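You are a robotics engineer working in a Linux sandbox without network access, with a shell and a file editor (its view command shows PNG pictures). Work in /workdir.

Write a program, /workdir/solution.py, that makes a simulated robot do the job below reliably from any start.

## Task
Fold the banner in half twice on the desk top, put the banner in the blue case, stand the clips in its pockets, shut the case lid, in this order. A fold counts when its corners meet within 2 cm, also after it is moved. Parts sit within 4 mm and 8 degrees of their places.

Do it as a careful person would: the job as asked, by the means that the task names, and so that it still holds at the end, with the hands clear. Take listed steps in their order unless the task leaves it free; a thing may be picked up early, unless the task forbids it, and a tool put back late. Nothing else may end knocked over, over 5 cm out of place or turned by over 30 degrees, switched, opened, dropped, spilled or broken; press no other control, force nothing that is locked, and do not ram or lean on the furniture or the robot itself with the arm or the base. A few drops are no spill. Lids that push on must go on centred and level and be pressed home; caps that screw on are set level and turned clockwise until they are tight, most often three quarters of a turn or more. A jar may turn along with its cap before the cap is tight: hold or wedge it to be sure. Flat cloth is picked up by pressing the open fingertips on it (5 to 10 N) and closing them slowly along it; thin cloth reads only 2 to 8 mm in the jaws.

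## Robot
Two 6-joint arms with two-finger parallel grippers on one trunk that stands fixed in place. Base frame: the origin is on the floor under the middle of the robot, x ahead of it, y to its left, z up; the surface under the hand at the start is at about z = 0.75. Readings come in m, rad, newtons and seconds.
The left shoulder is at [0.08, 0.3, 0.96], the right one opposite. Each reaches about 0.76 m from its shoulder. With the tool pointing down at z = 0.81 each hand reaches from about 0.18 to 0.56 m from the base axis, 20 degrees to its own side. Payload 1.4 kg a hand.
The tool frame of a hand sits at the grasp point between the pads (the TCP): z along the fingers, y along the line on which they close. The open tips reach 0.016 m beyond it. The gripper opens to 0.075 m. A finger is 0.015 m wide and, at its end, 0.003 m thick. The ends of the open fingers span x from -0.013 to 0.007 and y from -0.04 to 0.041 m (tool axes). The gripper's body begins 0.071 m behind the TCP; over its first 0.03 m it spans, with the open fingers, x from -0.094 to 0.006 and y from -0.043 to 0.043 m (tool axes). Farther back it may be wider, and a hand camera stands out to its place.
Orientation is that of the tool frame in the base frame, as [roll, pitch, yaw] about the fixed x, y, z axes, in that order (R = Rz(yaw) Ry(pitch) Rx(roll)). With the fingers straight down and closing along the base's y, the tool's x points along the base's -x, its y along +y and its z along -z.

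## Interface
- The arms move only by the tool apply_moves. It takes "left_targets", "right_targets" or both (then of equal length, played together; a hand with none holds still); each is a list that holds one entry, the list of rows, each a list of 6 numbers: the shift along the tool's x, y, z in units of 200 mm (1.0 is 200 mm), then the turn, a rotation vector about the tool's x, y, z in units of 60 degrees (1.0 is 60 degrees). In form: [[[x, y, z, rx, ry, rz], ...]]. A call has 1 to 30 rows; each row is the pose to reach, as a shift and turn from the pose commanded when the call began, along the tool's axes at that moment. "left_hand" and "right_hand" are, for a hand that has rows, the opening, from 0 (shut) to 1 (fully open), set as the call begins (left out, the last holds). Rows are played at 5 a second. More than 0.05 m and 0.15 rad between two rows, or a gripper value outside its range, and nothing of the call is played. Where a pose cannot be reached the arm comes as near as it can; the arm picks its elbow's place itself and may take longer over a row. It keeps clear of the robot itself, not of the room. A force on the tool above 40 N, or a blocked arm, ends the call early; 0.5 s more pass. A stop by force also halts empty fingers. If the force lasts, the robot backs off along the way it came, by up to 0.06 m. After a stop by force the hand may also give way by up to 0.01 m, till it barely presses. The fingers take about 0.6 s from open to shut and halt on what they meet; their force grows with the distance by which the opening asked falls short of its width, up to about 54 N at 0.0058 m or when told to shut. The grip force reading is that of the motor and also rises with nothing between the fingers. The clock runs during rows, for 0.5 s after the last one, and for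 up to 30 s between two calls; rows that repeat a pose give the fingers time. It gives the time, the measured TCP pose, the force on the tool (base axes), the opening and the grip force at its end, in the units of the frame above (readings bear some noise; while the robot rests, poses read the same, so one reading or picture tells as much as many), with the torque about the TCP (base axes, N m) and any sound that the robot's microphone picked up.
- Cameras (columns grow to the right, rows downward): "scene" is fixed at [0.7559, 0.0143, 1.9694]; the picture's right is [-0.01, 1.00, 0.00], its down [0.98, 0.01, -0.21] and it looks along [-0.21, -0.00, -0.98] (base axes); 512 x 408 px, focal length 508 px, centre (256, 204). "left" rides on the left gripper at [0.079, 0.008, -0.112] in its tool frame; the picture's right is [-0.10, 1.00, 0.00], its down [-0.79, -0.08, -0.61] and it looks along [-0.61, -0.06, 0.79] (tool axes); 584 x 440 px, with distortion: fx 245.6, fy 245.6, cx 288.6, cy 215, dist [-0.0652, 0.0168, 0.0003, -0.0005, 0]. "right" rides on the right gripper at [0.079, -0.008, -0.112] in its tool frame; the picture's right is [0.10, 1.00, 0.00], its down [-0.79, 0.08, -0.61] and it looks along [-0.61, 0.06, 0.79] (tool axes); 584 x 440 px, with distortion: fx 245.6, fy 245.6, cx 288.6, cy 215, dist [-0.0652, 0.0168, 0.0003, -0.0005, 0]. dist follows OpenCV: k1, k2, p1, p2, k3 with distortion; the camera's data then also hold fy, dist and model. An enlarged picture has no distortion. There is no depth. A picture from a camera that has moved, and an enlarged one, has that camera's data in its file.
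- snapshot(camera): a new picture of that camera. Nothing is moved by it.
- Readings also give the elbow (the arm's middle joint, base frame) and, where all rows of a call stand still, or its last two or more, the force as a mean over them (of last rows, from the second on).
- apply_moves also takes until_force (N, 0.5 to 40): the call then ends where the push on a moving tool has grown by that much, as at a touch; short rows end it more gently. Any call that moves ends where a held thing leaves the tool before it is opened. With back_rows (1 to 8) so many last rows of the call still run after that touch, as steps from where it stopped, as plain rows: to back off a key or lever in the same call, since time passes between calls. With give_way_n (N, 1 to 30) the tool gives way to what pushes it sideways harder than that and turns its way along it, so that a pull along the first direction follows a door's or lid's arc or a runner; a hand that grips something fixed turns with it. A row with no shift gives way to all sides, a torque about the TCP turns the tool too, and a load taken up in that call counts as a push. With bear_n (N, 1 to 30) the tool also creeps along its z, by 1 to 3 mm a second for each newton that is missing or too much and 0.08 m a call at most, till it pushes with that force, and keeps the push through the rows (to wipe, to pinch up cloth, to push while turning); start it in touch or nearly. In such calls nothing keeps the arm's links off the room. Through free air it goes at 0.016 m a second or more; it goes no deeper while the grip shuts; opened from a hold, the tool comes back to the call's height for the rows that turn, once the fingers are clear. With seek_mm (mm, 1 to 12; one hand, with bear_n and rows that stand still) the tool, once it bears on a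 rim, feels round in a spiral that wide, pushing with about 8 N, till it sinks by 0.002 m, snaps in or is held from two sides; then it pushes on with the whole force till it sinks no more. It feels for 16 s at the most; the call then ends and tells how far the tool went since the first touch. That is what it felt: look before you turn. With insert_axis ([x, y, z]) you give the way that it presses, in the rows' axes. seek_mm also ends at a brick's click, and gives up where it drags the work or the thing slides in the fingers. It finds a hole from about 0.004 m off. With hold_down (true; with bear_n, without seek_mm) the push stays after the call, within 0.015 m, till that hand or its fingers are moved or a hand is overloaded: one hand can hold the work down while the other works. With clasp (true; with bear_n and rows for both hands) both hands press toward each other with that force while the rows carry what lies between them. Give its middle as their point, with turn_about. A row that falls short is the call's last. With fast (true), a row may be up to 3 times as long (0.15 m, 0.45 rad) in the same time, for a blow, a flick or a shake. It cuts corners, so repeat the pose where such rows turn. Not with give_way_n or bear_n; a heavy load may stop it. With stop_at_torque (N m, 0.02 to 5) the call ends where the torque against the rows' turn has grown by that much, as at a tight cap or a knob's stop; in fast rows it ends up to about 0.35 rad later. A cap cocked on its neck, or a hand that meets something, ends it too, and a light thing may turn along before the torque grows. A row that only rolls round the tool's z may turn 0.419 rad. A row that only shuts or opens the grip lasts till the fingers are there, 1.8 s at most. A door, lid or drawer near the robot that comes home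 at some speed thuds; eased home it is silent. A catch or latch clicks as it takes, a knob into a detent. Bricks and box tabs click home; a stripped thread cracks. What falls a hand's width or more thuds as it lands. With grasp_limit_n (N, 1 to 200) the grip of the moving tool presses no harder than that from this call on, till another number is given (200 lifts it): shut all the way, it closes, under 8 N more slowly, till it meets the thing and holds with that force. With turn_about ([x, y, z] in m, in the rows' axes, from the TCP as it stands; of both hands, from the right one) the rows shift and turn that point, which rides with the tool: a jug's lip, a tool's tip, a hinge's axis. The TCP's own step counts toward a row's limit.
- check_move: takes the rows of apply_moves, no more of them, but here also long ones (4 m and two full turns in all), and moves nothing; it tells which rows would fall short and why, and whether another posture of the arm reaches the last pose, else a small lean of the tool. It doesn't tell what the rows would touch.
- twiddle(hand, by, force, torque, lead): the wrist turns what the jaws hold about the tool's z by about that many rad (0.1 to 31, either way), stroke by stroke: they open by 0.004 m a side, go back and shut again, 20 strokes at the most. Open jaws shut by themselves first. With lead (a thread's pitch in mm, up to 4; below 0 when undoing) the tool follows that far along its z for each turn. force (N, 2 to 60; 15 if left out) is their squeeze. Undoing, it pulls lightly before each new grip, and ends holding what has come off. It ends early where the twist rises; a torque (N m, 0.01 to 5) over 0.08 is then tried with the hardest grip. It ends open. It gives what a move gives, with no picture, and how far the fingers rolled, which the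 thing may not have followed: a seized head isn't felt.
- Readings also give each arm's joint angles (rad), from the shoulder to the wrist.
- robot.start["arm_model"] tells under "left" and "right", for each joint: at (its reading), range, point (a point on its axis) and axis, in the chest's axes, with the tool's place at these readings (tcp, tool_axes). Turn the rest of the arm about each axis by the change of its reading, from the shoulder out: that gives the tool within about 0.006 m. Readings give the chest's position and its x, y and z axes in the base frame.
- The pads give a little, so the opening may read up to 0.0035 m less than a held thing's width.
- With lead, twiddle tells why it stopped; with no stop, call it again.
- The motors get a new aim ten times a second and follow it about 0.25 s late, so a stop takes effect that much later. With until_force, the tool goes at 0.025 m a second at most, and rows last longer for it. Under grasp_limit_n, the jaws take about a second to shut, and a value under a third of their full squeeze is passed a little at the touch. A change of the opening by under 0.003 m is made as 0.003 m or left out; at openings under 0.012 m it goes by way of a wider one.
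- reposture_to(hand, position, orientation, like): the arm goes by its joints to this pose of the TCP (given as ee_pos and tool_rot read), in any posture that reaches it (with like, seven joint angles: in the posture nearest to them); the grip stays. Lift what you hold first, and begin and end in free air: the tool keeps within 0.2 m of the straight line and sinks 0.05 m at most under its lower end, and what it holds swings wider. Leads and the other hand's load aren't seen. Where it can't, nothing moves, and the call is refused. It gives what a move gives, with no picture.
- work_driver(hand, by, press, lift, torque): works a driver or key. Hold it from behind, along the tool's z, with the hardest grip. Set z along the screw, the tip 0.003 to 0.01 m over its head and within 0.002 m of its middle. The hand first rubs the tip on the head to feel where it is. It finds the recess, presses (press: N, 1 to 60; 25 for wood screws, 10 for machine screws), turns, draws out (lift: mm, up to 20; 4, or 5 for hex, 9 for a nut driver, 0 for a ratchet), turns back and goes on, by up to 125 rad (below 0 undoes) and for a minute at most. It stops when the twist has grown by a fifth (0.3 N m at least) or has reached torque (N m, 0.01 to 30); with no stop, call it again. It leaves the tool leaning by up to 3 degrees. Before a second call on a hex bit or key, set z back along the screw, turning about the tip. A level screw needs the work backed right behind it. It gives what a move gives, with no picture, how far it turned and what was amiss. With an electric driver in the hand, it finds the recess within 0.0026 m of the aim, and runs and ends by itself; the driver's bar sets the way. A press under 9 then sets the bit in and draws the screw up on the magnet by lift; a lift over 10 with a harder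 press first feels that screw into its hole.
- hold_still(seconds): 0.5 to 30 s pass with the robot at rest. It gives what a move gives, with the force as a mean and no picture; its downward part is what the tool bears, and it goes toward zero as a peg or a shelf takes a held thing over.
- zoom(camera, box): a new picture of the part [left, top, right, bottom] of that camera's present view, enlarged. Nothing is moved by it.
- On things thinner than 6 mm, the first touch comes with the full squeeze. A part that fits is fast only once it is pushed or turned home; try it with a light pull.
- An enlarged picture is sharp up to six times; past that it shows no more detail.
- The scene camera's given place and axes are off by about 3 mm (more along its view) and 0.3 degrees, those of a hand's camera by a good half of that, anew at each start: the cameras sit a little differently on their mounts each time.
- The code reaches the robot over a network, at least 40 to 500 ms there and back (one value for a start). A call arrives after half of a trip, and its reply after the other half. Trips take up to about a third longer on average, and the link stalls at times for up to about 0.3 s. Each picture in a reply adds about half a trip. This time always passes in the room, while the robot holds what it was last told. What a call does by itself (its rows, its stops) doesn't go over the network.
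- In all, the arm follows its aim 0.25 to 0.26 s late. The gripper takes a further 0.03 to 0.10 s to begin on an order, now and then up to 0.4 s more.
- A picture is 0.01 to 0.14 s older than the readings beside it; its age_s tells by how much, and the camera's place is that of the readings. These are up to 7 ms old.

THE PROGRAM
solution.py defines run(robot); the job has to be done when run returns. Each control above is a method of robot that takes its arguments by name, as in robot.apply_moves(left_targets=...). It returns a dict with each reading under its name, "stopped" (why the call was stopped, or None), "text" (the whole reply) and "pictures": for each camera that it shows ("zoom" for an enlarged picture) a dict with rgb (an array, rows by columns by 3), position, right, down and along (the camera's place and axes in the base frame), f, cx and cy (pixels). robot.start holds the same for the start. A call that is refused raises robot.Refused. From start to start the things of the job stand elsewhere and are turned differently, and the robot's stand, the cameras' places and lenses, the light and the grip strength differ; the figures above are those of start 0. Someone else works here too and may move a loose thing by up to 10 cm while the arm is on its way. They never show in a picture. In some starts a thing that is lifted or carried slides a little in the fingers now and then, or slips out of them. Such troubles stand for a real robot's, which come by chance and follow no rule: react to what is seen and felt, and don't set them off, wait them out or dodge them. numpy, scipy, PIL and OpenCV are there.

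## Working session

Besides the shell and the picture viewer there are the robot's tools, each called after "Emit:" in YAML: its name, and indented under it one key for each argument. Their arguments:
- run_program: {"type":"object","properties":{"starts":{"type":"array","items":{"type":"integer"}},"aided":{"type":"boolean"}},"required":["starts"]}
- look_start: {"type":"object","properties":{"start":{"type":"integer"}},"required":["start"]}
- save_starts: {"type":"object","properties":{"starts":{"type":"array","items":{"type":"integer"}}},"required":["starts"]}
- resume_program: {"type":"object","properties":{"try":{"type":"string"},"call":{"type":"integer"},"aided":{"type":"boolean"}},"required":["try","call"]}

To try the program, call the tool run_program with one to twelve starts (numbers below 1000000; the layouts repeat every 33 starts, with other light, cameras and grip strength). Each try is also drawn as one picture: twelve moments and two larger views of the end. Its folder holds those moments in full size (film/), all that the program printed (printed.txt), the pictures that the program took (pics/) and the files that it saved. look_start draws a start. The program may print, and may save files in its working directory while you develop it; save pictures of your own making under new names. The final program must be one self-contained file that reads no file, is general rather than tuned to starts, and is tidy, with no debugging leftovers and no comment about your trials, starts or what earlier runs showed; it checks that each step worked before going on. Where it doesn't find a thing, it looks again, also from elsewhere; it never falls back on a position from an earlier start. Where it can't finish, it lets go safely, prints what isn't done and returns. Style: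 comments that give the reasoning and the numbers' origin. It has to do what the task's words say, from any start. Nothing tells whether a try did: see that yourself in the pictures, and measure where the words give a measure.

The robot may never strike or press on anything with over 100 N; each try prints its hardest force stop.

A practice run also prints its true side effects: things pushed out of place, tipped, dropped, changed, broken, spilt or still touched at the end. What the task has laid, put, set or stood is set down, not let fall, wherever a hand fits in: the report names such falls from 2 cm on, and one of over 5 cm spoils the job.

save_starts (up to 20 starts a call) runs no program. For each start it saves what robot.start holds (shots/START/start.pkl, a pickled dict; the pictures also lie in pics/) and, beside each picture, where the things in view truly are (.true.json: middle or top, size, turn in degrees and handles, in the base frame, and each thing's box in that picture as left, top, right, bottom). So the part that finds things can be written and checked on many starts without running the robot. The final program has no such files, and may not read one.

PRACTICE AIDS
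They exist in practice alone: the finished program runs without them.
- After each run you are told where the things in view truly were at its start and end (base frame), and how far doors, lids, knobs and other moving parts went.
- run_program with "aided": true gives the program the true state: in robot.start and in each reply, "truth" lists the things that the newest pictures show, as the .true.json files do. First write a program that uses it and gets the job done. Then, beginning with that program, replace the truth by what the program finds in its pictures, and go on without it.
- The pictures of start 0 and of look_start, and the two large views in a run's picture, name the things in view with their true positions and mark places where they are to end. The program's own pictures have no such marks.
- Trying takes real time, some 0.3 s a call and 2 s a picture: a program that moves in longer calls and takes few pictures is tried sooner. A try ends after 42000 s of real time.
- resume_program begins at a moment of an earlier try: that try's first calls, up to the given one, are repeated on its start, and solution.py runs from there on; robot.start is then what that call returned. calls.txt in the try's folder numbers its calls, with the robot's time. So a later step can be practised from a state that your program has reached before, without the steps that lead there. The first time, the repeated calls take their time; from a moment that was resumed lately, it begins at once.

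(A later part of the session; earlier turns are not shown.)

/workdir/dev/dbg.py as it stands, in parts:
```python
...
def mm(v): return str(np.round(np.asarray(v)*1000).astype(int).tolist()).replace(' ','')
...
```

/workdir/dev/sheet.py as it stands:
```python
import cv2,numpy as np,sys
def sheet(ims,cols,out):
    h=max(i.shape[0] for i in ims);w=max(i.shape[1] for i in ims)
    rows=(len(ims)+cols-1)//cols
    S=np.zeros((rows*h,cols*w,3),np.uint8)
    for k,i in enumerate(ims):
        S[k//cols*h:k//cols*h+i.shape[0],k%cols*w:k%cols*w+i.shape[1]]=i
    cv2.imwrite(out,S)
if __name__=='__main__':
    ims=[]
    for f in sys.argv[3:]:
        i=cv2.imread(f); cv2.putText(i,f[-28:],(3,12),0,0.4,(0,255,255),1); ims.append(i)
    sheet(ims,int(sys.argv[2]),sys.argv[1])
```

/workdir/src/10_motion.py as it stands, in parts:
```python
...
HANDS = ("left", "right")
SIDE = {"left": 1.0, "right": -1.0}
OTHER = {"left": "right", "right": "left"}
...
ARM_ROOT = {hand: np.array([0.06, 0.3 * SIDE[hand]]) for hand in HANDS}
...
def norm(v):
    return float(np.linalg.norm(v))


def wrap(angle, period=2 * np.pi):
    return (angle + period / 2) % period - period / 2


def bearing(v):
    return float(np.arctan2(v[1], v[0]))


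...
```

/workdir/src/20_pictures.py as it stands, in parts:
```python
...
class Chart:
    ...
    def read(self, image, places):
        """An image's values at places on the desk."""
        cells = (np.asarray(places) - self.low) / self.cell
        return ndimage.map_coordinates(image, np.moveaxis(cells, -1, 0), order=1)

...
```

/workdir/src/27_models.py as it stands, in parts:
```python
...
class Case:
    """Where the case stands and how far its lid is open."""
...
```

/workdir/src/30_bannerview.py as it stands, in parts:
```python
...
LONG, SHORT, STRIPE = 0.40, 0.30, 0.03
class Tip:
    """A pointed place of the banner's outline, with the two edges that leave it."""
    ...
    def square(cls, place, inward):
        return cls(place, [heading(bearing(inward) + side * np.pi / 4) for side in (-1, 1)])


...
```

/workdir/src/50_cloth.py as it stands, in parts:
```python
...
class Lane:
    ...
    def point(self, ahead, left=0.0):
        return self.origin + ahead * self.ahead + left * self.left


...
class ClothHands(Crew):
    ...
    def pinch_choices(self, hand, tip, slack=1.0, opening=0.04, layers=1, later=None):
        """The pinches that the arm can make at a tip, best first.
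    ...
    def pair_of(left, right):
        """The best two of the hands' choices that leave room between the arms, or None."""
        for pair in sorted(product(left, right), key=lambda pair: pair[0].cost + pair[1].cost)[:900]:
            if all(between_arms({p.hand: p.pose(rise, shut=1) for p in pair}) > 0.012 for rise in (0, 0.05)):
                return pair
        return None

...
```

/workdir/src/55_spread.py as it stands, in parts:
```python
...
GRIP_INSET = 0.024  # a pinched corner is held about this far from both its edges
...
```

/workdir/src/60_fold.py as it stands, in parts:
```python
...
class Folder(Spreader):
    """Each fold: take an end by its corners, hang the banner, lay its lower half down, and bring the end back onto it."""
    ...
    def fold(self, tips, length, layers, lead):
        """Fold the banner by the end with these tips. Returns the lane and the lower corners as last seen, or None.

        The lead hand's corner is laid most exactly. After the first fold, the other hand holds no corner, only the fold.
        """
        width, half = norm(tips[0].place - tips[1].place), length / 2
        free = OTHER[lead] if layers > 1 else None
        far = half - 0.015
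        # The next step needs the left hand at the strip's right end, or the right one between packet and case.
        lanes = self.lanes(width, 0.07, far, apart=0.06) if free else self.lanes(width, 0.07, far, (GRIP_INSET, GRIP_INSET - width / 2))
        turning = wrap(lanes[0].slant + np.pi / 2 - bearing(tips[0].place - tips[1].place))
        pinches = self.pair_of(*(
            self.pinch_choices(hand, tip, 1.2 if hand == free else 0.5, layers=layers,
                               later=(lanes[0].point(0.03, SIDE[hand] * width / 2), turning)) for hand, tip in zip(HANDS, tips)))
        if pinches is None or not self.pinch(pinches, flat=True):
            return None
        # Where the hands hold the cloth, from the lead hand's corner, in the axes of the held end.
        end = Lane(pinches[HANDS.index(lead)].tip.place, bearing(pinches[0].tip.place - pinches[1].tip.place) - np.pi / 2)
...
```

```bash
cd /workdir && cat dev/mock.py dev/dbg.py; tail -n 12 /tmp/m13.txt /tmp/m24.txt /tmp/m10.txt | cut -c1-200
```

```text
"""kinematic mock: python3 dev/mock.py START  (runs solution.py)"""
import sys,os,pickle,json,time
os.environ["OMP_NUM_THREADS"]=os.environ["OPENBLAS_NUM_THREADS"]="1"
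os.makedirs('/tmp/mock',exist_ok=True)
exec(open('/workdir/solution.py').read())
np.set_printoptions(precision=3,suppress=True,linewidth=200)
class Mock:
    class Refused(Exception): pass
    def __init__(s,n,clipsonly=False):
        s.start=pickle.load(open(f'/workdir/shots/{n}/start.pkl','rb'))
        T=json.load(open(f'/workdir/shots/{n}/pics/000_scene.true.json'))['things']; s.start['truth']=T
        l=[x for x in T if x['name']=='case lid'][0]; s.case=Case(l['pivot'][0]-.131,l['pivot'][1],0)
        s.clips=[[np.array([*x['centre'][:2],.75]),yawed(np.radians(x['yaw']))] for x in T if 'clip' in x['name']]
        s.cmd={h:(np.array(s.start[h+'_ee_pos']),Rotation.from_euler('xyz',s.start[h+'_tool_rot']).as_matrix()) for h in HANDS}
        s.q={h:joints_for(h,*s.cmd[h])[0] for h in HANDS}; s.gap={h:.075 for h in HANDS}; s.held={}; s.t=0
        s.cam={}
        for h in HANDS:
            p=s.start['pictures'][h]; o,R=s.cmd[h]; s.cam[h]=(R.T@(np.array(p['position'])-o),[R.T@np.array(p[k]) for k in('right','down','along')])
        s.o=s.case.place+[-.175,0]; s.stage=0; s.minclear=1
        s.polys=[[(.12,.47),(.18,.48),(.25,.53),(.33,.5),(.33,.38),(.2,.4),(.17,.45)],[(.12,.24),(.17,.3),(.15,.5),(.07,.5),(.06,.32)],
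                 [(.26,.2),(.26,.68),(.03,.53),(.08,.44),(.03,.36)],[(.04,.19),(.3,.22),(.3,.56),(.04,.59)],[(.04,.19),(.34,.19),(.34,.59),(.04,.59)],[(.04,.19),(.19,.19),(.19,.59),(.04,.59)],[(.04,.19),(.19,.19),(.19,.39),(.04,.39)],[(.13,-.1),(.28,-.1),(.28,.1),(.13,.1)]]
    def lp(s,P): return np.array([s.lane.point(*p) for p in P])
    def stripes(s):
        return {3:[[(.026,-.15),(.034,-.15),(.034,.15),(.026,.15)]],4:[[(.026,-.15),(.034,-.15),(.034,.15),(.026,.15)]],5:[[(0,.074),(.15,.074),(.15,.066),(0,.066)]]}.get(s.stage,[])
    def poly(s):
        if s.stage==0: return np.array(s.polys[0])+s.o
        if s.stage==1: p=pose_for('left',s.q['left'])[0][:2]; return p+[(0,-.42),(.06,-.3),(.04,-.12),(-.04,-.12),(-.06,-.3)]
        if s.stage==2: return s.lp([(.24,-.25),(.24,.25),(0,.07),(.05,0),(0,-.07)])
        if s.stage==3: return s.lp([(0,-.15),(.3,-.15),(.3,.15),(0,.15)])
        if s.stage==4: return s.lp([(0,-.15),(.2,-.15),(.2,.15),(0,.15)])
        if s.stage==5: return s.lp([(0,-.1),(.15,-.1),(.15,.1),(0,.1)])
        return np.array([(.131,-.1),(.281,-.1),(.281,.1),(.131,.1)])+s.o
    def state(s):
        r=dict(time=round(s.t,1),stopped=None,text='',pictures={})
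        for h in HANDS:
            p,R=pose_for(h,s.q[h]); r.update({h+'_ee_pos':p.tolist(),h+'_tool_rot':Rotation.from_matrix(R).as_euler('xyz').tolist(),h+'_finger_gap':s.gap[h],h+'_force':[0,0,0],h+'_elbow':arm_spheres(h,(p,R))[0][0].tolist()})
        return r
    def hold_still(s,seconds): s.t+=seconds; return s.state()
    def apply_moves(s,**k):
        n=0
        for h in HANDS:
            p,R=pose_for(h,s.q[h])
            if h+'_hand' in k and k[h+'_hand']*.075>0.001 and h not in s.held: s.gap[h]=k[h+'_hand']*.075
            if h+'_hand' in k:
                assert h+'_targets' in k
                g=k[h+'_hand']*.075
                if g==0 and s.gap[h]>0.001 and h not in s.held:
                    near=[c for c in s.clips if norm(c[0]+[0,0,.025]-p)<.03]
                    if near: c=near[0]; s.held[h]=(c,R.T@(c[0]-p),R.T@c[1]); s.gap[h]=.024
                    elif p[2]<.79: s.held[h]='cloth'; s.gap[h]=.002; s.stage+= s.stage in(0,5)
                    elif norm(p-s.case.on_lid(.27))<.02: s.held[h]='lid'; s.gap[h]=.06
                    else: s.gap[h]=0
                elif g>0:
                    s.held.pop(h,None)
                    s.gap[h]=g
            if h+'_targets' in k:
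                rows=np.array(k[h+'_targets'][0]); assert 1<=len(rows)<=30 and n in(0,len(rows)); n=len(rows); o,A=s.cmd[h]; last=(o,A)
                for r in rows:
                    pose=(o+A@r[:3]*.2,A@turn(r[3:]*np.pi/3))
                    if stride(last,pose)>(.15 if k.get('fast') else .05): raise s.Refused('row too long')
                    last=pose; q=joints_for(h,*pose)[0]; s.q[h]=np.clip(s.q[h],q-JOINT_DRAG/.8,q+JOINT_DRAG/.8); now=pose_for(h,s.q[h])
                    if s.held.get(h)=='lid': v=s.case.local(now[0])-HINGE; s.case.lid=np.arctan2(v[2],-v[0]); s.case.lid*=s.case.lid>.15
                    c=s.case.clearance(h,now,False)
                    if c<0.01 and s.held.get(h)!='lid' and s.case.lid>1: log('MOCK near lid',h,round(c,3),now[0].round(3))
                    low=arm_spheres(h,now); z=(low[0][:,2]-low[1])[[5,6,7,8,9,14,15]].min()
                    if z<.757: log('MOCK low',h,round(z,3))
                    bb=np.linalg.norm(np.maximum(np.abs(low[0]-[0,0,.45])-[.163,.44,.4],0),axis=1)-low[1]
                    if bb.min()<0.005: log('MOCK beam',h,round(bb.min(),3),bb.argmin())
                s.cmd[h]=last
                if isinstance(s.held.get(h),tuple): c,dp,dR=s.held[h]; p,R=pose_for(h,s.q[h]); c[0],c[1]=p+R@dp,R@dR; c[0][2]=max(c[0][2],.754 if norm(p[:2]-s.case.place)<.16 else .75)
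        a,b=(arm_spheres(h,pose_for(h,s.q[h])) for h in HANDS); d=(np.linalg.norm(a[0][:,None]-b[0],axis=-1)-a[1][:,None]-b[1]).min()
        if d<0.01: log('MOCK arms near',round(d,3))
        s.t+=.2*n+.7; return s.state()
    def render(s,pic,shape):
        pic=dict(pic,rgb=np.zeros(shape+(3,),np.uint8)); c=Camera(pic)
        px=np.stack(np.meshgrid(np.arange(shape[1]),np.arange(shape[0])),-1).reshape(-1,2); rays=c.rays(px)
        rgb=np.tile([150.,135,110],(len(px),1)); depth=np.full(len(px),np.inf)
        cs=s.case.solid()
        if s.stage>=6: k=np.flatnonzero((cs.paints==1)&(abs(cs.halves[:,1]-POCKET_HALF[1])<1e-4)); cs.middles[k,2]-=.0075
        parts=[(cs,[(150,150,160),(50,95,190)])]+[(CLIP.placed(*k),[0,(210,110,45)]) for k in s.clips]
        parts.append((Solid.of([([-.28,-.025,-.002],[-.258,.025,.002],1)],.01).placed(s.case.point(HINGE),turn([0,s.case.lid,0])),[0,(210,110,45)]))
        for so,col in parts:
            P=c.pixels(so.edges()[0]); m=((px>P.min(0)-9)&(px<P.max(0)+9)).all(1); i=np.flatnonzero(m)
            if len(i)==0: continue
            pa,d=so.trace(c.position,rays[i]); hit=d<depth[i]
            for v in (0,1): rgb[i[hit&(pa==v)]]=col[v]
            depth[i[hit]]=d[hit]
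        m=np.zeros(shape,np.uint8); P=s.poly(); P=np.vstack([np.linspace(a,b,9) for a,b in zip(P,np.roll(P,-1,0))]); cv2.fillPoly(m,[(c.pixels([at(p,.003) for p in P])*8).round().astype(np.int32)],1,shift=3)
        rgb[(m.ravel()>0)&((depth==np.inf)|(s.stage>=6))]=(85,50,140)
        for P in s.stripes():
            m=np.zeros(shape,np.uint8); P=s.lp(P); P=np.vstack([np.linspace(a,b,9) for a,b in zip(P,np.roll(P,-1,0))]); cv2.fillPoly(m,[(c.pixels([at(p,.003) for p in P])*8).round().astype(np.int32)],1,shift=3)
            rgb[(m.ravel()>0)&(depth==np.inf)]=(170,160,190)
        pic['rgb']=cv2.GaussianBlur(rgb.reshape(shape+(3,)),(0,0),.7).astype(np.uint8); return pic
    def reply(s,k,pic):
        s.t+=.2; P=s.poly()
        return dict(time=round(s.t,1),pictures={k:pic},stopped=None,text='',truth=[dict(name='banner',own_corners=[at(p,0).round(3).tolist() for p in (P[[0,0,3,3]] if s.stage==4 else P[[0]*4] if s.stage>=5 else P[:4])],lies_open=0,top_z=0)]+[dict(name='clip',centre=c[0].round(4).tolist(),yaw=round(np.degrees(bearing(c[1][:,0]))),tilt=0) for c in s.clips])
    def snapshot(s,camera):
        pic=dict(s.start['pictures'][camera])
        if camera!='scene':
            p,R=pose_for(camera,s.q[camera]); o,ax=s.cam[camera]; pic.update(position=p+R@o,right=R@ax[0],down=R@ax[1],along=R@ax[2])
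        return s.reply(camera,s.render(pic,pic['rgb'].shape[:2]))
    def zoom(s,camera,box):
        p=dict(s.start['pictures']['scene']); k=min(512/(box[2]-box[0]),408/(box[3]-box[1]))
        p['f']*=k; p['cx']=(p['cx']-box[0])*k; p['cy']=(p['cy']-box[1])*k
        if 'fy' in p: p['fy']*=k
        return s.reply('zoom',s.render(p,(int(k*(box[3]-box[1])),int(k*(box[2]-box[0])))))
_sp=ClothHands.span; ClothHands.span=lambda s:min(_sp(s),0.452 if s.arms.robot.r.stage<2 else 0.255)
_lf=ClothHands.lane_for
def lf(s,*a):
    M.lane=_lf(s,*a); M.stage+=1; log('MOCK stage',M.stage,'lane',mm(M.lane.origin-M.o),round(M.lane.slant,2)); return M.lane
ClothHands.lane_for=lf
n=int(sys.argv[1]); os.makedirs(f'/tmp/mock/{n}',exist_ok=True); os.chdir(f'/tmp/mock/{n}'); os.system('rm -f log.txt view*')
M=Mock(n); M.stage=int(sys.argv[2]) if len(sys.argv)>2 else 0
cv2.setNumThreads(1)
if os.environ.get('CLOTH'): ClipHands.stand_clips=ClipHands.clear_lane=LidHand.shut_lid=lambda s:None
run(M); print(open('log.txt').read() if os.path.exists('log.txt') else '')
import time as _time, pickle as _pickle
_T0=_time.time()
_A=[None]
def log(*x):
    t=_A[0].state['time'] if _A[0] else 0
    with open('log.txt','a') as f: print(f"[{t}|{_time.time()-_T0:.0f}]",*x,file=f)
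def thing(r,name): return [t for t in r.get('truth',[]) if t['name']==name]
def show(a,tag,hands=HANDS):
    _A[0]=a
    for h in hands:
        p,R=a.pose(h)
        log(tag,h[0],p.round(3),'err',np.round((p-a.aim[h][0])*1000).astype(int),np.round(np.degrees(turn_between(a.aim[h][1],R))).astype(int),'F',a.state[h+'_force'],'gap',a.gap(h),(a.state['stopped'] or '')[:90])
def mm(v): return str(np.round(np.asarray(v)*1000).astype(int).tolist()).replace(' ','')
def corners(r):
    t=thing(r,'banner')
    return np.array(t[0]['own_corners']) if t else None
def ban(r,tag=''):
    t=thing(r,'banner')
    if t:
        C=np.array(t[0]['own_corners'])
        log('  ban',tag,mm(C-[0,0,.75]),t[0].get('lies_open'),mm(t[0]['top_z']-.75),mm([norm(C[i]-C[(i+1)%4]) for i in range(4)])); return C
def hung(s,tag):
    s.eyes.robot.snapshot(camera='scene'); C=corners(s.eyes.robot.last)
    if C is not None: log('  ',tag,'corners-left',mm((C-s.arms.pose('left')[0])/10))
def proj0(c,p):
    d=np.array(p)-c['position']; z=d@c['along']
    return np.array([c['cx']+c['f']*(d@c['right'])/z,c['cy']+c['f']*(d@c['down'])/z])
def zoom_at(robot,c,p,half):
    u=proj0(c,p); r=half*c['f']/((np.array(p)-c['position'])@c['along'])
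    box=[max(0,int(u[0]-r)),max(0,int(u[1]-r)),min(512,int(u[0]+r)),min(408,int(u[1]+r))]
    return robot.zoom(camera='scene',box=box)
def lean(hand,p,yaw=None,tmin=0.0,room=0.2):
    o=outward(hand,p)
    for t in np.arange(tmin,1.5,0.05):
        R=tool(o if yaw is None else yaw,t,o)
        if joint_room(hand,np.array(p),R)>room: return np.array(p),R
    log('unreachable',hand,p); return np.array(p),tool(o if yaw is None else yaw,0.6,o)
class Spy:
    "keeps the truth of the last picture"
    def __init__(s,r): s.r=r; s.start=r.start; s.last=r.start; s.Refused=r.Refused; s.n=0
    def __getattr__(s,k):
        f=getattr(s.r,k)
        def g(*a,**kw):
            out=f(*a,**kw); s.n+=1
            s.t=out.get('time',getattr(s,'t',0))
            if out.get('pictures'): s.last=out
            if out.get('stopped'): log('STOP',k,out['stopped'][:160])
            return out
        return g
def run(robot):
    import traceback
    try: main(Spy(robot))
    except Exception: log(traceback.format_exc()[-900:])
_N=[0]
def save_view(v,label=''):
    im=np.ascontiguousarray(v.camera.sample(v.camera.rgb,v.chart.points)[...,::-1])
    px=lambda p:tuple(int(round(x)) for x in ((p-v.chart.low)/v.chart.cell)[::-1])
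    if v.found:
        for p in v.line[::3]: cv2.circle(im,px(p),0,(0,255,0),-1)
        for t in v.tips:
            col=(0,255,255)
            for e in t.edges: cv2.line(im,px(t.place),px(t.place+e*0.02),col,1)
            cv2.putText(im,f'{np.degrees(t.angle):.0f}',px(t.place-0.016*t.inward),0,0.6,col,2)
    cv2.putText(im,label+f' A={v.area:.3f}',(3,im.shape[0]-8),0,0.7,(255,255,255),2)
    _N[0]+=1; cv2.imwrite(f'view{_N[0]:02d}.jpg',im)
CK={}
def checkpoint(tag,a,e,extra=None):
    A={k:v for k,v in vars(a).items() if k!='robot'}; A['state']={k:v for k,v in a.state.items() if k not in('pictures','truth')}
    E={k:v for k,v in vars(e).items() if k not in('robot','arms','overview','case','first_case')}
    ov=dict(vars(e.overview)); ov['rgb']=e.overview.rgb.shape
    _pickle.dump(dict(n=a.robot.n,A=A,E=E,ov=ov,case=vars(e.case),first=vars(e.first_case),extra=extra,t=a.robot.t),open(f'ck_{tag}.pkl','wb'))
    log('checkpoint',tag,a.robot.n)
def restore(robot):
    import base64
    cks=[_pickle.loads(base64.b64decode(v)) for v in CK.values()]
    c=min(cks,key=lambda c:abs(c['t']-robot.start['time'])); log('restored',c['n'],c['t'],robot.start['time'])
    def mk(cls,d): o=cls.__new__(cls); vars(o).update(d); return o
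    a=mk(Arms,c['A']); a.robot=robot; e=mk(Eyes,c['E']); e.robot,e.arms=robot,a
    e.overview=mk(Camera,c['ov']); e.overview.rgb=np.zeros(c['ov']['rgb'],np.uint8); e.case=mk(Case,c['case']); e.first_case=mk(Case,c['first'])
    robot.n=c['n']; _A[0]=a; robot.extra=c['extra']
    return a,e
def begin(robot):
    if CK and robot.start.get('time',1)>0: return restore(robot)
    a=Arms(robot); _A[0]=a; e=Eyes(robot,a)
    a.follow({k:[(a.aim[k][0]+[0,0,0.04],a.aim[k][1]),PARKED[k]] for k in HANDS},speed=0.4)
    Crew(a,e).locate_case(); calibrate(e); checkpoint('cal',a,e)
    return a,e
def start_no():
    import os,re
    return os.getcwd()
def which(robot):
    "layout number from the truth"
    b=thing(robot.start,'banner')[0]['own_corners'][0]
    return min(LAYOUTS,key=lambda k:norm(np.array(LAYOUTS[k])-b))
def tclips(robot): log('  true',[(t['centre'],t['yaw'],t['tilt']) for t in robot.last.get('truth',[]) if 'clip' in t['name'] or t['name']=='blue case'])
LAYOUTS={0: [0.41, 0.13, 0.774], 1: [0.371, 0.095, 0.752], 2: [0.264, 0.204, 0.766], 3: [0.355, 0.111, 0.76], 4: [0.384, 0.037, 0.776], 5: [0.43, -0.028, 0.779], 6: [0.461, 0.215, 0.751], 7: [0.455, 0.172, 0.764], 8: [0.339, 0.218, 0.768], 9: [0.455, 0.103, 0.768], 10: [0.451, 0.269, 0.766], 11: [0.374, 0.198, 0.764], 12: [0.416, 0.285, 0.763], 13: [0.463, 0.358, 0.768], 14: [0.434, 0.213, 0.751], 15: [0.409, 0.361, 0.765], 16: [0.43, -0.039, 0.76], 17: [0.359, 0.042, 0.765], 18: [0.434, 0.183, 0.754], 19: [0.412, 0.157, 0.77], 20: [0.351, 0.272, 0.754], 21: [0.394, 0.184, 0.766], 22: [0.449, 0.252, 0.764], 23: [0.359, 0.181, 0.765], 24: [0.354, 0.311, 0.776], 25: [0.341, 0.253, 0.765], 26: [0.44, 0.336, 0.768], 27: [0.438, 0.376, 0.759], 28: [0.355, 0.179, 0.762], 29: [0.404, -0.034, 0.76], 30: [0.4, 0.203, 0.773],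 31: [0.424, 0.162, 0.751], 32: [0.388, 0.235, 0.758]}
def dbg_view(v,s): save_view(v); ban(s.eyes.robot.last)
def dbg_hung(s,tag): hung(s,tag)
def dbg_corner(v,ex,c,hand):
    log('  corner',hand[0],'exp',mm(ex.place),'got',c and (mm(c.place-ex.place),mm(c.missing)))
    im=np.ascontiguousarray(v.camera.sample(v.camera.rgb,v.chart.points)[...,::-1])
    px=lambda p:tuple(int(round(x)) for x in ((p-v.chart.low)/v.chart.cell)[::-1])
    if v.found:
        for p in v.line[v.seen][::3]: cv2.circle(im,px(p),0,(0,255,0),-1)
    cv2.circle(im,px(ex.place),2,(255,255,0),-1)
    if c: cv2.circle(im,px(c.place),2,(0,0,255),-1)
    _N[0]+=1; cv2.imwrite(f'corner{_N[0]:02d}.jpg',im)
def dbg_pinch(s,ps,tag):
    a=s.arms
    for p in ps:
        q,R=a.pose(p.hand); t=fingertips((q,R))-fingertips(p.pose(0))
        p.note=(getattr(p,'note','') if tag!='press' else '')+f" {tag} {1000*t[:2]@p.closing:.0f},{1000*t[:2]@across(p.closing):.0f},{1000*t[2]:.0f}"
        if tag=='up': log('pinch',p.hand[0],mm(p.tip.place),f'ang {np.degrees(p.tip.angle):.0f} yaw {np.degrees(p.yaw):.0f} tilt {p.tilt:.1f} askew {np.degrees(np.arccos(min(1,p.closing@p.tip.inward))):.0f}',p.note,'gap',a.gap(p.hand))
        if tag=='up': s.eyes.robot.snapshot(camera=p.hand)
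def dbg_release(s,tag):
    a=s.arms
    for h in HANDS: s.eyes.robot.snapshot(camera=h)
    if tag=='down': log(' tips',[(mm(fingertips(a.pose(h))-[0,0,.75]),mm(a.pose(h)[0]-a.aim[h][0])) for h in HANDS]); ban(s.eyes.robot.last,'down')
def dbg_fold(s,n):
    C=corners(s.eyes.robot.last)
    if C is None: return
    if n==1:
        i=np.argsort(C[:,1]); log('FOLD1 true',mm(C[i[2]]-C[i[3]]),mm(C[i[0]]-C[i[1]]))
    else: log('FOLD2 true',mm(max(norm(p-q) for p in C for q in C)),mm(C-C.mean(0)))
    checkpoint(f'fold{n}',s.arms,s.eyes)
def dbg_pocket(s,pocket):
    T=s.eyes.robot.last.get('truth',[]); c=[t for t in T if t['name']=='blue case']
    cl=[t for t in T if 'clip' in t['name']]
    if cl:
        q=s.arms.pose('right')[0]; t=min(cl,key=lambda t:norm(np.array(t['centre'])-q))
        o=np.array(c[0]['centre'][:2]) if c else s.case.place
        log('    true',mm(np.array(t['centre'])-[o[0]+POCKET_X,o[1]+pocket,.769]),t['yaw'],t['tilt'],c and (c[0]['centre'][:2],c[0]['yaw']),'F',s.arms.state['right_force'])
def dbg_steps(s,pocket,steps):
    if not getattr(s,'stepwise',False): yield steps; return
    for part in (steps[:2],steps[2:3],steps[3:4],steps[4:]):
        yield part
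        if part[-1] is not steps[-1]: s.eyes.robot.snapshot(camera='right'); dbg_pocket(s,pocket)
def dbg_lid(s,tag,shift):
    s.eyes.robot.snapshot(camera='right'); a=s.arms
    log('lid',tag,'shift',mm(shift),'err',mm(a.pose('right')[0]-a.aim['right'][0]),'gap',a.gap('right'),a.state['right_force'],[(t['name'],t.get('now'),t.get('centre')) for t in s.eyes.robot.last.get('truth',[]) if t['name'] in('case lid','blue case')])
==> /tmp/m13.txt <==
[177.3|11]   ban  [[330,48,0],[330,48,0],[330,348,0],[330,348,0]] 0 -750 [0,300,0,300]
[183.4|11]   ban  [[330,48,0],[330,48,0],[330,348,0],[330,348,0]] 0 -750 [0,300,0,300]
[183.4|11] ROUND diagonal None
[191.4|12] pinch l [333,348] ang 87 yaw 39 tilt 0.0 askew 0  press 0,0,-18 shut 20,-1,-19 up 19,-2,23 gap 0.002
[199.0|12]    single corners-left [[-2,-2,-53],[-2,-2,-53],[-2,28,-53],[-2,28,-53]]
[202.3|12]   ban  [[330,48,0],[330,48,0],[330,348,0],[330,348,0]] 0 -750 [0,300,0,300]
[208.4|12]   ban  [[330,48,0],[330,48,0],[330,348,0],[330,348,0]] 0 -750 [0,300,0,300]
[208.4|12] ROUND diagonal None
[216.4|13] pinch l [333,348] ang 87 yaw 39 tilt 0.0 askew 0  press 0,0,-18 shut 20,-1,-19 up 19,-2,23 gap 0.002
[224.0|13]    single corners-left [[-2,-2,-53],[-2,-2,-53],[-2,28,-53],[-2,28,-53]]
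[227.3|13]   ban  [[330,48,0],[330,48,0],[330,348,0],[330,348,0]] 0 -750 [0,300,0,300]


==> /tmp/m24.txt <==
[193.2|11] pinch l [429,257] ang 87 yaw -47 tilt 0.0 askew 0  press -0,0,-18 shut 21,-1,-21 up 21,-1,23 gap 0.002
[200.8|11]    single corners-left [[4,-28,-53],[4,-28,-53],[4,-28,-53],[4,-28,-53]]
[204.1|11]   ban  [[341,-265,0],[341,-265,0],[341,-265,0],[341,-265,0]] 0 -750 [0,0,0,0]
[224.2|12]   ban  [[341,-265,0],[341,-265,0],[341,-265,0],[341,-265,0]] 0 -750 [0,0,0,0]
[224.2|12] ROUND diagonal None
[238.2|13]   ban  [[341,-265,0],[341,-265,0],[341,-265,0],[341,-265,0]] 0 -750 [0,0,0,0]
[238.2|13] ROUND diagonal None
[238.2|14] checkpoint clips 158
[238.2|14]   true [([0.589, 0.512, 0.75], 33, 0), ([0.233, 0.399, 0.75], -40, 0), ([0.422, 0.415, 0.75], -89, 0), ([0.348, 0.501, 0.75], 169, 0)]
[238.2|14] checkpoint lid 159
[238.2|14] DONE


==> /tmp/m10.txt <==
[198.5|11]    single corners-left [[-2,-2,-53],[-2,-2,-53],[-2,28,-53],[-2,28,-53]]
[201.6|11]   ban  [[380,-101,0],[380,-101,0],[380,199,0],[380,199,0]] 0 -750 [0,300,0,300]
[208.1|11]   ban  [[380,-101,0],[380,-101,0],[380,199,0],[380,199,0]] 0 -750 [0,300,0,300]
[208.1|11] ROUND diagonal None
[216.3|12] pinch l [380,200] ang 85 yaw 44 tilt 0.0 askew 0  press 0,0,-18 shut 19,-1,-19 up 19,-1,23 gap 0.002
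[224.3|12]    single corners-left [[-2,-2,-53],[-2,-2,-53],[-2,28,-53],[-2,28,-53]]
[227.4|12]   ban  [[380,-101,0],[380,-101,0],[380,199,0],[380,199,0]] 0 -750 [0,300,0,300]
[233.9|12] checkpoint clips 157
[233.9|12]   true [([0.564, 0.467, 0.75], -133, 0), ([0.546, 0.291, 0.75], -87, 0), ([0.536, 0.391, 0.75], 101, 0), ([0.431, 0.424, 0.75], -120, 0)]
[233.9|12] checkpoint lid 158
[233.9|12] DONE
```

```bash
cd /workdir && grep -n -A8 "stage 4" /tmp/m13.txt | cut -c1-220; grep -n -A8 "stage 4" /tmp/m24.txt | cut -c1-220; cat dev/b.sh dev/lib.py
```

```text
34:[112.6|8] MOCK stage 4 lane [70,313] 0.0
35-[112.6|8] lane [330,198] 0.0 anchors {'left': '[24,275]', 'right': '[24,24]'}
36-[117.2|8]    hang corners-left [[8,-27,-44],[8,-27,-44],[8,3,-44],[8,3,-44]]
37-[122.9|8]   corner l exp [330,348] got ('[0,0]', '1')
38-[122.9|8]   corner r exp [330,48] got ('[-1,0]', '1')
39-[126.3|9]  tips [('[354,321,10]', '[0,0,0]'), ('[354,71,9]', '[1,-1,-1]')]
40-[126.3|9]   ban down [[330,48,0],[330,48,0],[330,348,0],[330,348,0]] 0 -750 [0,300,0,300]
41-[133.2|9]   ban  [[330,48,0],[330,48,0],[330,348,0],[330,348,0]] 0 -750 [0,300,0,300]
42-[133.2|9] FOLD1 true [0,0,0] [0,0,0]
37:[113.2|7] MOCK stage 4 lane [70,313] 0.0
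38-[113.2|7] lane [280,148] 0.0 anchors {'left': '[24,276]', 'right': '[24,24]'}
39-[118.0|7]    hang corners-left [[6,-29,-46],[6,-29,-46],[6,1,-46],[6,1,-46]]
40-[123.9|7]   corner l exp [280,299] got ('[0,0]', '1')
41-[123.9|8]   corner r exp [280,-2] got ('[-1,1]', '1')
42-[127.3|8]  tips [('[306,272,12]', '[2,-1,2]'), ('[303,23,10]', '[0,0,0]')]
43-[127.3|8]   ban down [[280,-2,0],[280,-2,0],[280,298,0],[280,298,0]] 0 -750 [0,300,0,300]
44-[134.2|9]   ban  [[280,-2,0],[280,-2,0],[280,298,0],[280,298,0]] 0 -750 [0,300,0,300]
45-[134.2|9] FOLD1 true [0,0,0] [0,0,0]
#!/bin/bash
cd /workdir; cat src/*.py dev/dbg.py dev/$1.py > solution.py; python3 -m py_compile solution.py && echo built
import glob,json,pickle,os,sys
exec(''.join(open(f).read() for f in sorted(glob.glob('/workdir/src/*.py')))+open('/workdir/dev/dbg.py').read())
np.set_printoptions(precision=4,suppress=True,linewidth=200)
def log(*x): print(*x)
def load(png):
    d=json.load(open(png[:-4]+'.json')); d['rgb']=cv2.imread(png)[...,::-1].copy(); c=Camera(d); c.hidden=np.zeros(c.rgb.shape[:2],bool); return c
```

```bash
cd /workdir && sed -n 42,50p /tmp/m13.txt | cut -c1-200; ls /tmp/mock/13; python3 dev/sheet.py v/a.png 4 /tmp/mock/13/view0[4-7].jpg
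```

```text
[133.2|9] FOLD1 true [0,0,0] [0,0,0]
[133.2|9] checkpoint fold1 94
[133.2|9] FOLD1 seen [[0,1],[1,0],[1,0]]
[133.2|9] ends ['[330,48]', '[531,48]']
[133.2|9]   ban  [[330,48,0],[330,48,0],[330,348,0],[330,348,0]] 0 -750 [0,300,0,300]
[133.2|9] ROUND diagonal None
[141.4|10] pinch l [333,348] ang 87 yaw 39 tilt 0.0 askew 0  press 0,0,-18 shut 20,-1,-19 up 19,-2,23 gap 0.002
[149.0|10]    single corners-left [[-2,-2,-53],[-2,-2,-53],[-2,28,-53],[-2,28,-53]]
[152.3|10]   ban  [[330,48,0],[330,48,0],[330,348,0],[330,348,0]] 0 -750 [0,300,0,300]
ck_cal.pkl
ck_edge.pkl
ck_flat.pkl
ck_fold1.pkl
ck_fold2.pkl
ck_laid.pkl
ck_lane.pkl
corner05.jpg
corner06.jpg
corner07.jpg
corner08.jpg
log.txt
view01.jpg
view02.jpg
view03.jpg
view04.jpg
view09.jpg
view10.jpg
view11.jpg
view12.jpg
view13.jpg
view14.jpg
view15.jpg
view16.jpg
view17.jpg
```

```bash
cd /workdir && cat > dev/t5.py <<'EOF'
exec(open('/workdir/dev/lib.py').read())
class E: pass
def crew(x,y):
    e=E(); e.case=e.first_case=Case(x,y,0); return Folder(None,e)
for (y,x) in [(-.515,.435),(-.465,.485),(-.315,.435),(-.265,.385),(-.265,.485),(-.215,.435),(-.215,.485),(-.165,.385),(-.165,.435),(-.115,.435)]:
  c=crew(x,y)
  for end in HANDS:
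   for apart in (0.035,0.08,0.12):
    if end=='left' and apart>.04: continue
    s=SIDE[end]; w=SHORT; far=.185
    def strain(lane):
        reaches=[norm(lane.point(far,SIDE[h]*(w/2-.024))-ARM_ROOT[h]) for h in HANDS]+[norm(lane.point(.024,s*(w/2-.024))-ARM_ROOT[OTHER[end]])]
        return sum(max(0,r-.5)**2 for r in reaches)+.03*lane.slant**2+.004*lane.origin[1]
    lane=min(c.lanes(w,.07,far,apart=apart),key=strain)
    near=Tip.square(lane.point(0,s*.15),lane.ahead-s*lane.left); fa=Tip.square(lane.point(.2,s*.15),-lane.ahead-s*lane.left)
    tips=[fa,near] if end=='left' else [near,fa]
    lanes=c.lanes(.2,.07,.135,apart=.06)
    turning=wrap(lanes[0].slant+np.pi/2-bearing(tips[0].place-tips[1].place))
    ch=[c.pinch_choices(h,t,1.2 if h==end else .5,layers=2,later=(lanes[0].point(.03,SIDE[h]*.1),turning)) for h,t in zip(HANDS,tips)]
    p=c.pair_of(*ch)
    print((y,x),end,apart,'lane',mm(lane.origin),round(lane.slant,2),[len(k) for k in ch],p and [(round(np.degrees(q.yaw)),round(q.tilt,1),round(np.degrees(np.arccos(min(1,q.closing@q.tip.inward)))),round(q.cost,1)) for q in p])
EOF
python3 dev/t5.py
```

```text
(-0.515, 0.435) left 0.035 lane [330,-42] 0.0 [60, 60] [(-45, np.float64(0.3), 0, np.float64(0.8)), (35, np.float64(0.4), 10, np.float64(1.4))]
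(-0.515, 0.435) right 0.035 lane [330,18] 0.0 [60, 60] [(-45, np.float64(0.4), 0, np.float64(1.0)), (25, np.float64(0.2), 20, np.float64(0.8))]
(-0.515, 0.435) right 0.08 lane [330,23] 0.0 [60, 60] [(-45, np.float64(0.4), 0, np.float64(1.0)), (45, np.float64(0.3), 0, np.float64(0.8))]
(-0.515, 0.435) right 0.12 lane [330,23] 0.0 [60, 60] [(-45, np.float64(0.4), 0, np.float64(1.0)), (45, np.float64(0.3), 0, np.float64(0.8))]
(-0.465, 0.485) left 0.035 lane [380,-42] 0.0 [60, 60] [(-25, np.float64(0.3), 20, np.float64(1.1)), (45, np.float64(0.6), 0, np.float64(1.5))]
(-0.465, 0.485) right 0.035 lane [380,38] 0.0 [60, 60] [(-45, np.float64(0.6), 0, np.float64(1.5)), (25, np.float64(0.3), 20, np.float64(1.1))]
(-0.465, 0.485) right 0.08 lane [380,33] 0.0 [60, 60] [(-45, np.float64(0.6), 0, np.float64(1.5)), (25, np.float64(0.3), 20, np.float64(1.1))]
(-0.465, 0.485) right 0.12 lane [380,33] 0.0 [60, 60] [(-45, np.float64(0.6), 0, np.float64(1.5)), (25, np.float64(0.3), 20, np.float64(1.1))]
(-0.315, 0.435) left 0.035 lane [330,-2] 0.0 [60, 60] [(-25, np.float64(0.2), 20, np.float64(0.8)), (45, np.float64(0.4), 0, np.float64(1.0))]
(-0.315, 0.435) right 0.035 lane [330,18] 0.0 [42, 9] [(-45, np.float64(0.6), 0, np.float64(1.5)), (65, np.float64(0.2), 20, np.float64(0.9))]
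(-0.315, 0.435) right 0.08 lane [330,43] 0.0 [60, 24] [(-45, np.float64(0.4), 0, np.float64(1.0)), (45, np.float64(0.3), 0, np.float64(0.8))]
(-0.315, 0.435) right 0.12 lane [330,83] 0.0 [60, 42] [(-45, np.float64(0.4), 0, np.float64(1.0)), (45, np.float64(0.3), 0, np.float64(0.8))]
(-0.265, 0.385) left 0.035 lane [280,48] 0.0 [60, 33] [(-25, np.float64(0.0), 20, np.float64(0.3)), (45, np.float64(0.4), 0, np.float64(1.1))]
(-0.265, 0.385) right 0.035 lane [280,48] 0.0 [2, 5] [(-55, np.float64(0.7), 10, np.float64(2.5)), (75, np.float64(0.0), 30, np.float64(0.6))]
(-0.265, 0.385) right 0.08 lane [280,93] 0.0 [32, 28] [(-45, np.float64(0.2), 0, np.float64(0.5)), (45, np.float64(0.2), 0, np.float64(0.6))]
(-0.265, 0.385) right 0.12 lane [280,133] 0.0 [32, 40] [(-45, np.float64(0.2), 0, np.float64(0.5)), (45, np.float64(0.3), 0, np.float64(0.8))]
(-0.265, 0.485) left 0.035 lane [380,48] 0.0 [60, 40] [(-45, np.float64(0.4), 0, np.float64(1.1)), (45, np.float64(0.6), 0, np.float64(1.5))]
(-0.265, 0.485) right 0.035 lane [380,48] 0.0 [8, 0] None
(-0.265, 0.485) right 0.08 lane [380,93] 0.0 [60, 33] [(-45, np.float64(0.5), 0, np.float64(1.4)), (25, np.float64(0.5), 20, np.float64(1.5))]
(-0.265, 0.485) right 0.12 lane [380,133] 0.0 [60, 38] [(-45, np.float64(0.4), 0, np.float64(1.1)), (45, np.float64(0.5), 0, np.float64(1.3))]
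(-0.215, 0.435) left 0.035 lane [330,98] 0.0 [60, 29] [(-25, np.float64(0.1), 20, np.float64(0.6)), (45, np.float64(0.6), 0, np.float64(1.6))]
(-0.215, 0.435) right 0.035 lane [330,98] 0.0 [0, 0] None
(-0.215, 0.435) right 0.08 lane [330,143] 0.0 [60, 25] [(-35, np.float64(0.5), 10, np.float64(1.6)), (45, np.float64(0.3), 0, np.float64(0.8))]
(-0.215, 0.435) right 0.12 lane [330,183] 0.0 [60, 41] [(-35, np.float64(0.4), 10, np.float64(1.4)), (45, np.float64(0.4), 0, np.float64(1.0))]
(-0.215, 0.485) left 0.035 lane [380,98] 0.0 [60, 20] [(-25, np.float64(0.3), 20, np.float64(1.1)), (45, np.float64(0.7), 0, np.float64(1.8))]
(-0.215, 0.485) right 0.035 lane [380,98] 0.0 [0, 0] None
(-0.215, 0.485) right 0.08 lane [380,143] 0.0 [60, 28] [(-35, np.float64(0.5), 10, np.float64(1.6)), (25, np.float64(0.5), 20, np.float64(1.6))]
(-0.215, 0.485) right 0.12 lane [380,183] 0.0 [60, 23] [(-35, np.float64(0.5), 10, np.float64(1.6)), (25, np.float64(0.5), 20, np.float64(1.6))]
(-0.165, 0.385) left 0.035 lane [280,148] 0.0 [60, 14] [(-45, np.float64(0.0), 0, np.float64(0.2)), (55, np.float64(0.7), 10, np.float64(2.2))]
(-0.165, 0.385) right 0.035 lane [280,148] 0.0 [0, 1] None
(-0.165, 0.385) right 0.08 lane [280,193] 0.0 [26, 11] [(-35, np.float64(0.2), 10, np.float64(1.0)), (55, np.float64(0.4), 10, np.float64(1.2))]
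(-0.165, 0.385) right 0.12 lane [280,233] 0.0 [26, 38] [(-45, np.float64(0.2), 0, np.float64(2.0)), (55, np.float64(0.4), 10, np.float64(1.2))]
(-0.165, 0.435) left 0.035 lane [330,148] 0.0 [60, 12] [(-45, np.float64(0.1), 0, np.float64(0.4)), (45, np.float64(0.8), 0, np.float64(2.1))]
(-0.165, 0.435) right 0.035 lane [330,148] 0.0 [0, 0] None
(-0.165, 0.435) right 0.08 lane [330,193] 0.0 [60, 28] [(-25, np.float64(0.5), 20, np.float64(2.0)), (25, np.float64(0.5), 20, np.float64(2.3))]
(-0.165, 0.435) right 0.12 lane [330,233] 0.0 [60, 25] [(-25, np.float64(0.4), 20, np.float64(1.7)), (45, np.float64(0.5), 0, np.float64(1.3))]
(-0.115, 0.435) left 0.035 lane [330,198] 0.0 [60, 0] None
(-0.115, 0.435) right 0.035 lane [330,198] 0.0 [0, 0] None
(-0.115, 0.435) right 0.08 lane [330,243] 0.0 [60, 15] [(-25, np.float64(0.5), 20, np.float64(2.4)), (25, np.float64(0.5), 20, np.float64(2.9))]
(-0.115, 0.435) right 0.12 lane [330,283] 0.0 [60, 11] [(-25, np.float64(0.4), 20, np.float64(2.1)), (35, np.float64(0.6), 10, np.float64(1.7))]
```

```bash
cd /workdir && python3 - <<'EOF'
p='src/60_fold.py'; s=open(p).read()
s=s.replace("""lanes = self.lanes(width, 0.07, far, apart=0.06) if free else self.lanes(width, 0.07, far, (GRIP_INSET, GRIP_INSET - width / 2))""",
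"""lanes = self.lanes(width, 0.07, far, apart=0.06) if free else self.lanes(width, 0.07, far, (GRIP_INSET, GRIP_INSET - width / 2), 0.09)""")
open(p,'w').write(s)
EOF
dev/b.sh e14; for p in "13 24" "22 4" "0 2"; do for n in $p; do (CLOTH=1 python3 dev/mock.py $n > /tmp/m$n.txt 2>&1 &) ; done; sleep 1; while pgrep -f dev/mock.py >/dev/null; do sleep 1; done; done; for n in 13 24 22 4 0 2; do echo == $n; grep -E "MOCK (stage [45]|near|beam|arms)|STOW|grasp|TIGHT|Error" /tmp/m$n.txt | cut -c1-170 | head -14; done
```

```text
built
== 13
[112.6|8] grasp {'left': (45, 0.0), 'right': (135, 0.0)} 75 span 249 drop 376
[112.6|8] MOCK stage 4 lane [70,368] 0.0
[143.2|11] grasp {'left': (-115, 0.35), 'right': (-65, 0.0)} 27 span 156 drop 269
[143.2|11] MOCK stage 5 lane [70,289] 0.0
[167.2|14] STOW [405,72] 203 0.0 0.2 23
[195.0|17] STOWED x [-46,105] y [-100,101]
[195.0|17] STOW RESULT True
== 24
[113.2|8] grasp {'left': (45, 0.0), 'right': (135, 0.0)} 69 span 249 drop 376
[113.2|8] MOCK stage 4 lane [70,368] 0.0
[143.3|11] grasp {'left': (-124, 0.2), 'right': (-44, 0.0)} 19 span 151 drop 274
[143.3|11] MOCK stage 5 lane [70,289] 0.0
[163.7|13] STOW [355,23] 203 0.0 0.2 24
[189.3|17] STOWED x [-43,108] y [-97,104]
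[189.3|17] STOW RESULT True
== 22
[111.2|7] grasp {'left': (45, 0.0), 'right': (135, 0.0)} 79 span 249 drop 376
[111.2|7] MOCK stage 4 lane [70,368] 0.0
[140.9|10] grasp {'left': (-125, 0.35), 'right': (-55, 0.0)} 26 span 153 drop 272
[140.9|10] MOCK stage 5 lane [70,288] 0.0
[160.0|12] STOW [455,-28] 203 0.01 0.2 23
[185.8|16] STOWED x [-42,109] y [-95,106]
[185.8|16] STOW RESULT True
== 4
[115.2|6] MOCK stage 4 lane [70,462] 0.0
[145.3|7] MOCK stage 5 lane [70,462] 0.0
== 0
[110.8|7] grasp {'left': (45, 0.0), 'right': (135, 0.0)} 83 span 250 drop 376
[110.8|7] MOCK stage 4 lane [70,368] 0.0
[141.2|10] grasp {'left': (-135, 0.2), 'right': (-45, 0.0)} 16 span 149 drop 276
[141.2|10] MOCK stage 5 lane [70,289] 0.0
[160.1|12] STOW [405,-127] 202 0.0 0.2 24
[185.1|16] STOWED x [-41,109] y [-97,103]
[185.1|16] STOW RESULT True
== 2
[112.2|7] grasp {'left': (45, 0.0), 'right': (125, 0.0)} 75 span 251 drop 374
[112.2|7] MOCK stage 4 lane [70,368] 0.0
[143.0|10] grasp {'left': (-135, 0.2), 'right': (-45, 0.0)} 17 span 150 drop 276
[143.0|10] MOCK stage 5 lane [70,288] 0.0
[162.1|12] STOW [354,-79] 204 -0.0 0.2 22
[187.1|16] STOWED x [-44,106] y [-94,107]
[187.1|16] STOW RESULT True
```

```bash
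cd /workdir && sed -n 12,34p /tmp/m4.txt | cut -c1-200; python3 dev/sheet.py v/a.png 3 /tmp/mock/4/view0[3-5].jpg
```

```text
[31.3|4] pinch l [432,5] ang 33 yaw -6 tilt 0.0 askew 90  press 0,0,-17 shut 0,-2,-21 up -0,-1,22 gap 0.002
[38.9|4]    single corners-left [[0,-42,-52],[6,-30,-52],[4,-12,-52],[-4,-12,-52]]
[42.0|4]   ban  [[410,-181,0],[470,-61,0],[450,119,0],[370,119,0]] 0 -750 [134,181,80,303]
[50.4|4] pinch r [409,-178] ang 52 yaw -1 tilt 0.0 askew 0  press 0,-0,-18 shut 20,1,-19 up 20,1,23 gap 0.002
[56.0|5] taut 447 held 0.5
[56.0|5] MOCK stage 2 lane [40,450] 0.0
[61.0|5]    shaken corners-left [[31,-48,-33],[31,2,-33],[7,-16,-33],[12,-23,-33]]
[69.3|5]   ban  [[590,-265,0],[590,235,0],[350,55,0],[400,-15,0]] 0 -750 [500,300,86,314]
[69.3|5] ROUND edge 0.5
[78.5|5] pinch l [588,233] ang 53 yaw -17 tilt 0.2 askew 10  press -0,0,-17 shut 21,-2,-21 up 20,-1,22 gap 0.002
[78.5|5] pinch r [350,55] ang 91 yaw 79 tilt 0.0 askew 0  press 0,0,-17 shut 19,-0,-19 up 19,-1,22 gap 0.002
[85.1|5] taut 250 held 0.3
[85.1|5] MOCK stage 3 lane [70,462] 0.0
[90.1|5]    shaken corners-left [[7,-28,-46],[37,-28,-46],[37,2,-46],[7,2,-46]]
[99.6|6]   ban  [[380,-153,0],[680,-153,0],[680,147,0],[380,147,0]] 0 -750 [300,300,300,300]
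[99.6|6] ROUND edge 0.3
[108.8|6] pinch l [381,146] ang 13 yaw -84 tilt 0.0 askew 90  press -0,0,-18 shut 1,-0,-19 up 1,-1,23 gap 0.002
[108.8|6] pinch r [381,-153] ang 88 yaw -45 tilt 0.0 askew 0  press 0,-0,-18 shut 19,1,-19 up 19,1,23 gap 0.002
[115.2|6] taut 250 held 0.3
[115.2|6] MOCK stage 4 lane [70,462] 0.0
[120.2|6]    shaken corners-left [[7,-28,-46],[7,-28,-46],[7,2,-46],[7,2,-46]]
[129.7|7]   ban  [[380,-153,0],[380,-153,0],[380,147,0],[380,147,0]] 0 -750 [0,300,0,300]
[129.7|7] ROUND edge 0.3
```

View /workdir/v/a.png

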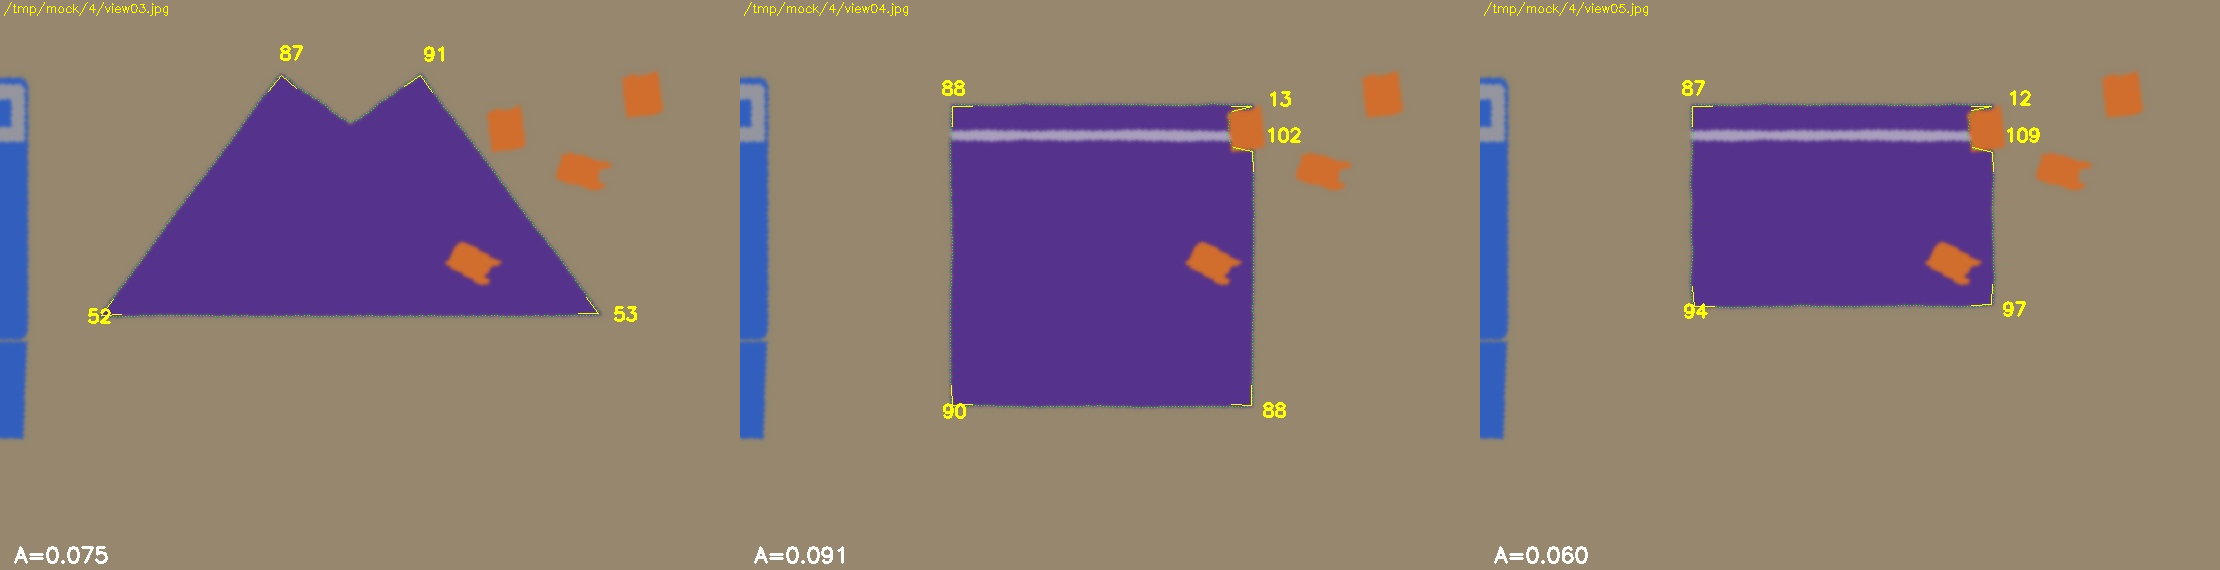

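```bash
cd /workdir && dev/b.sh e14
```

```text
built
```

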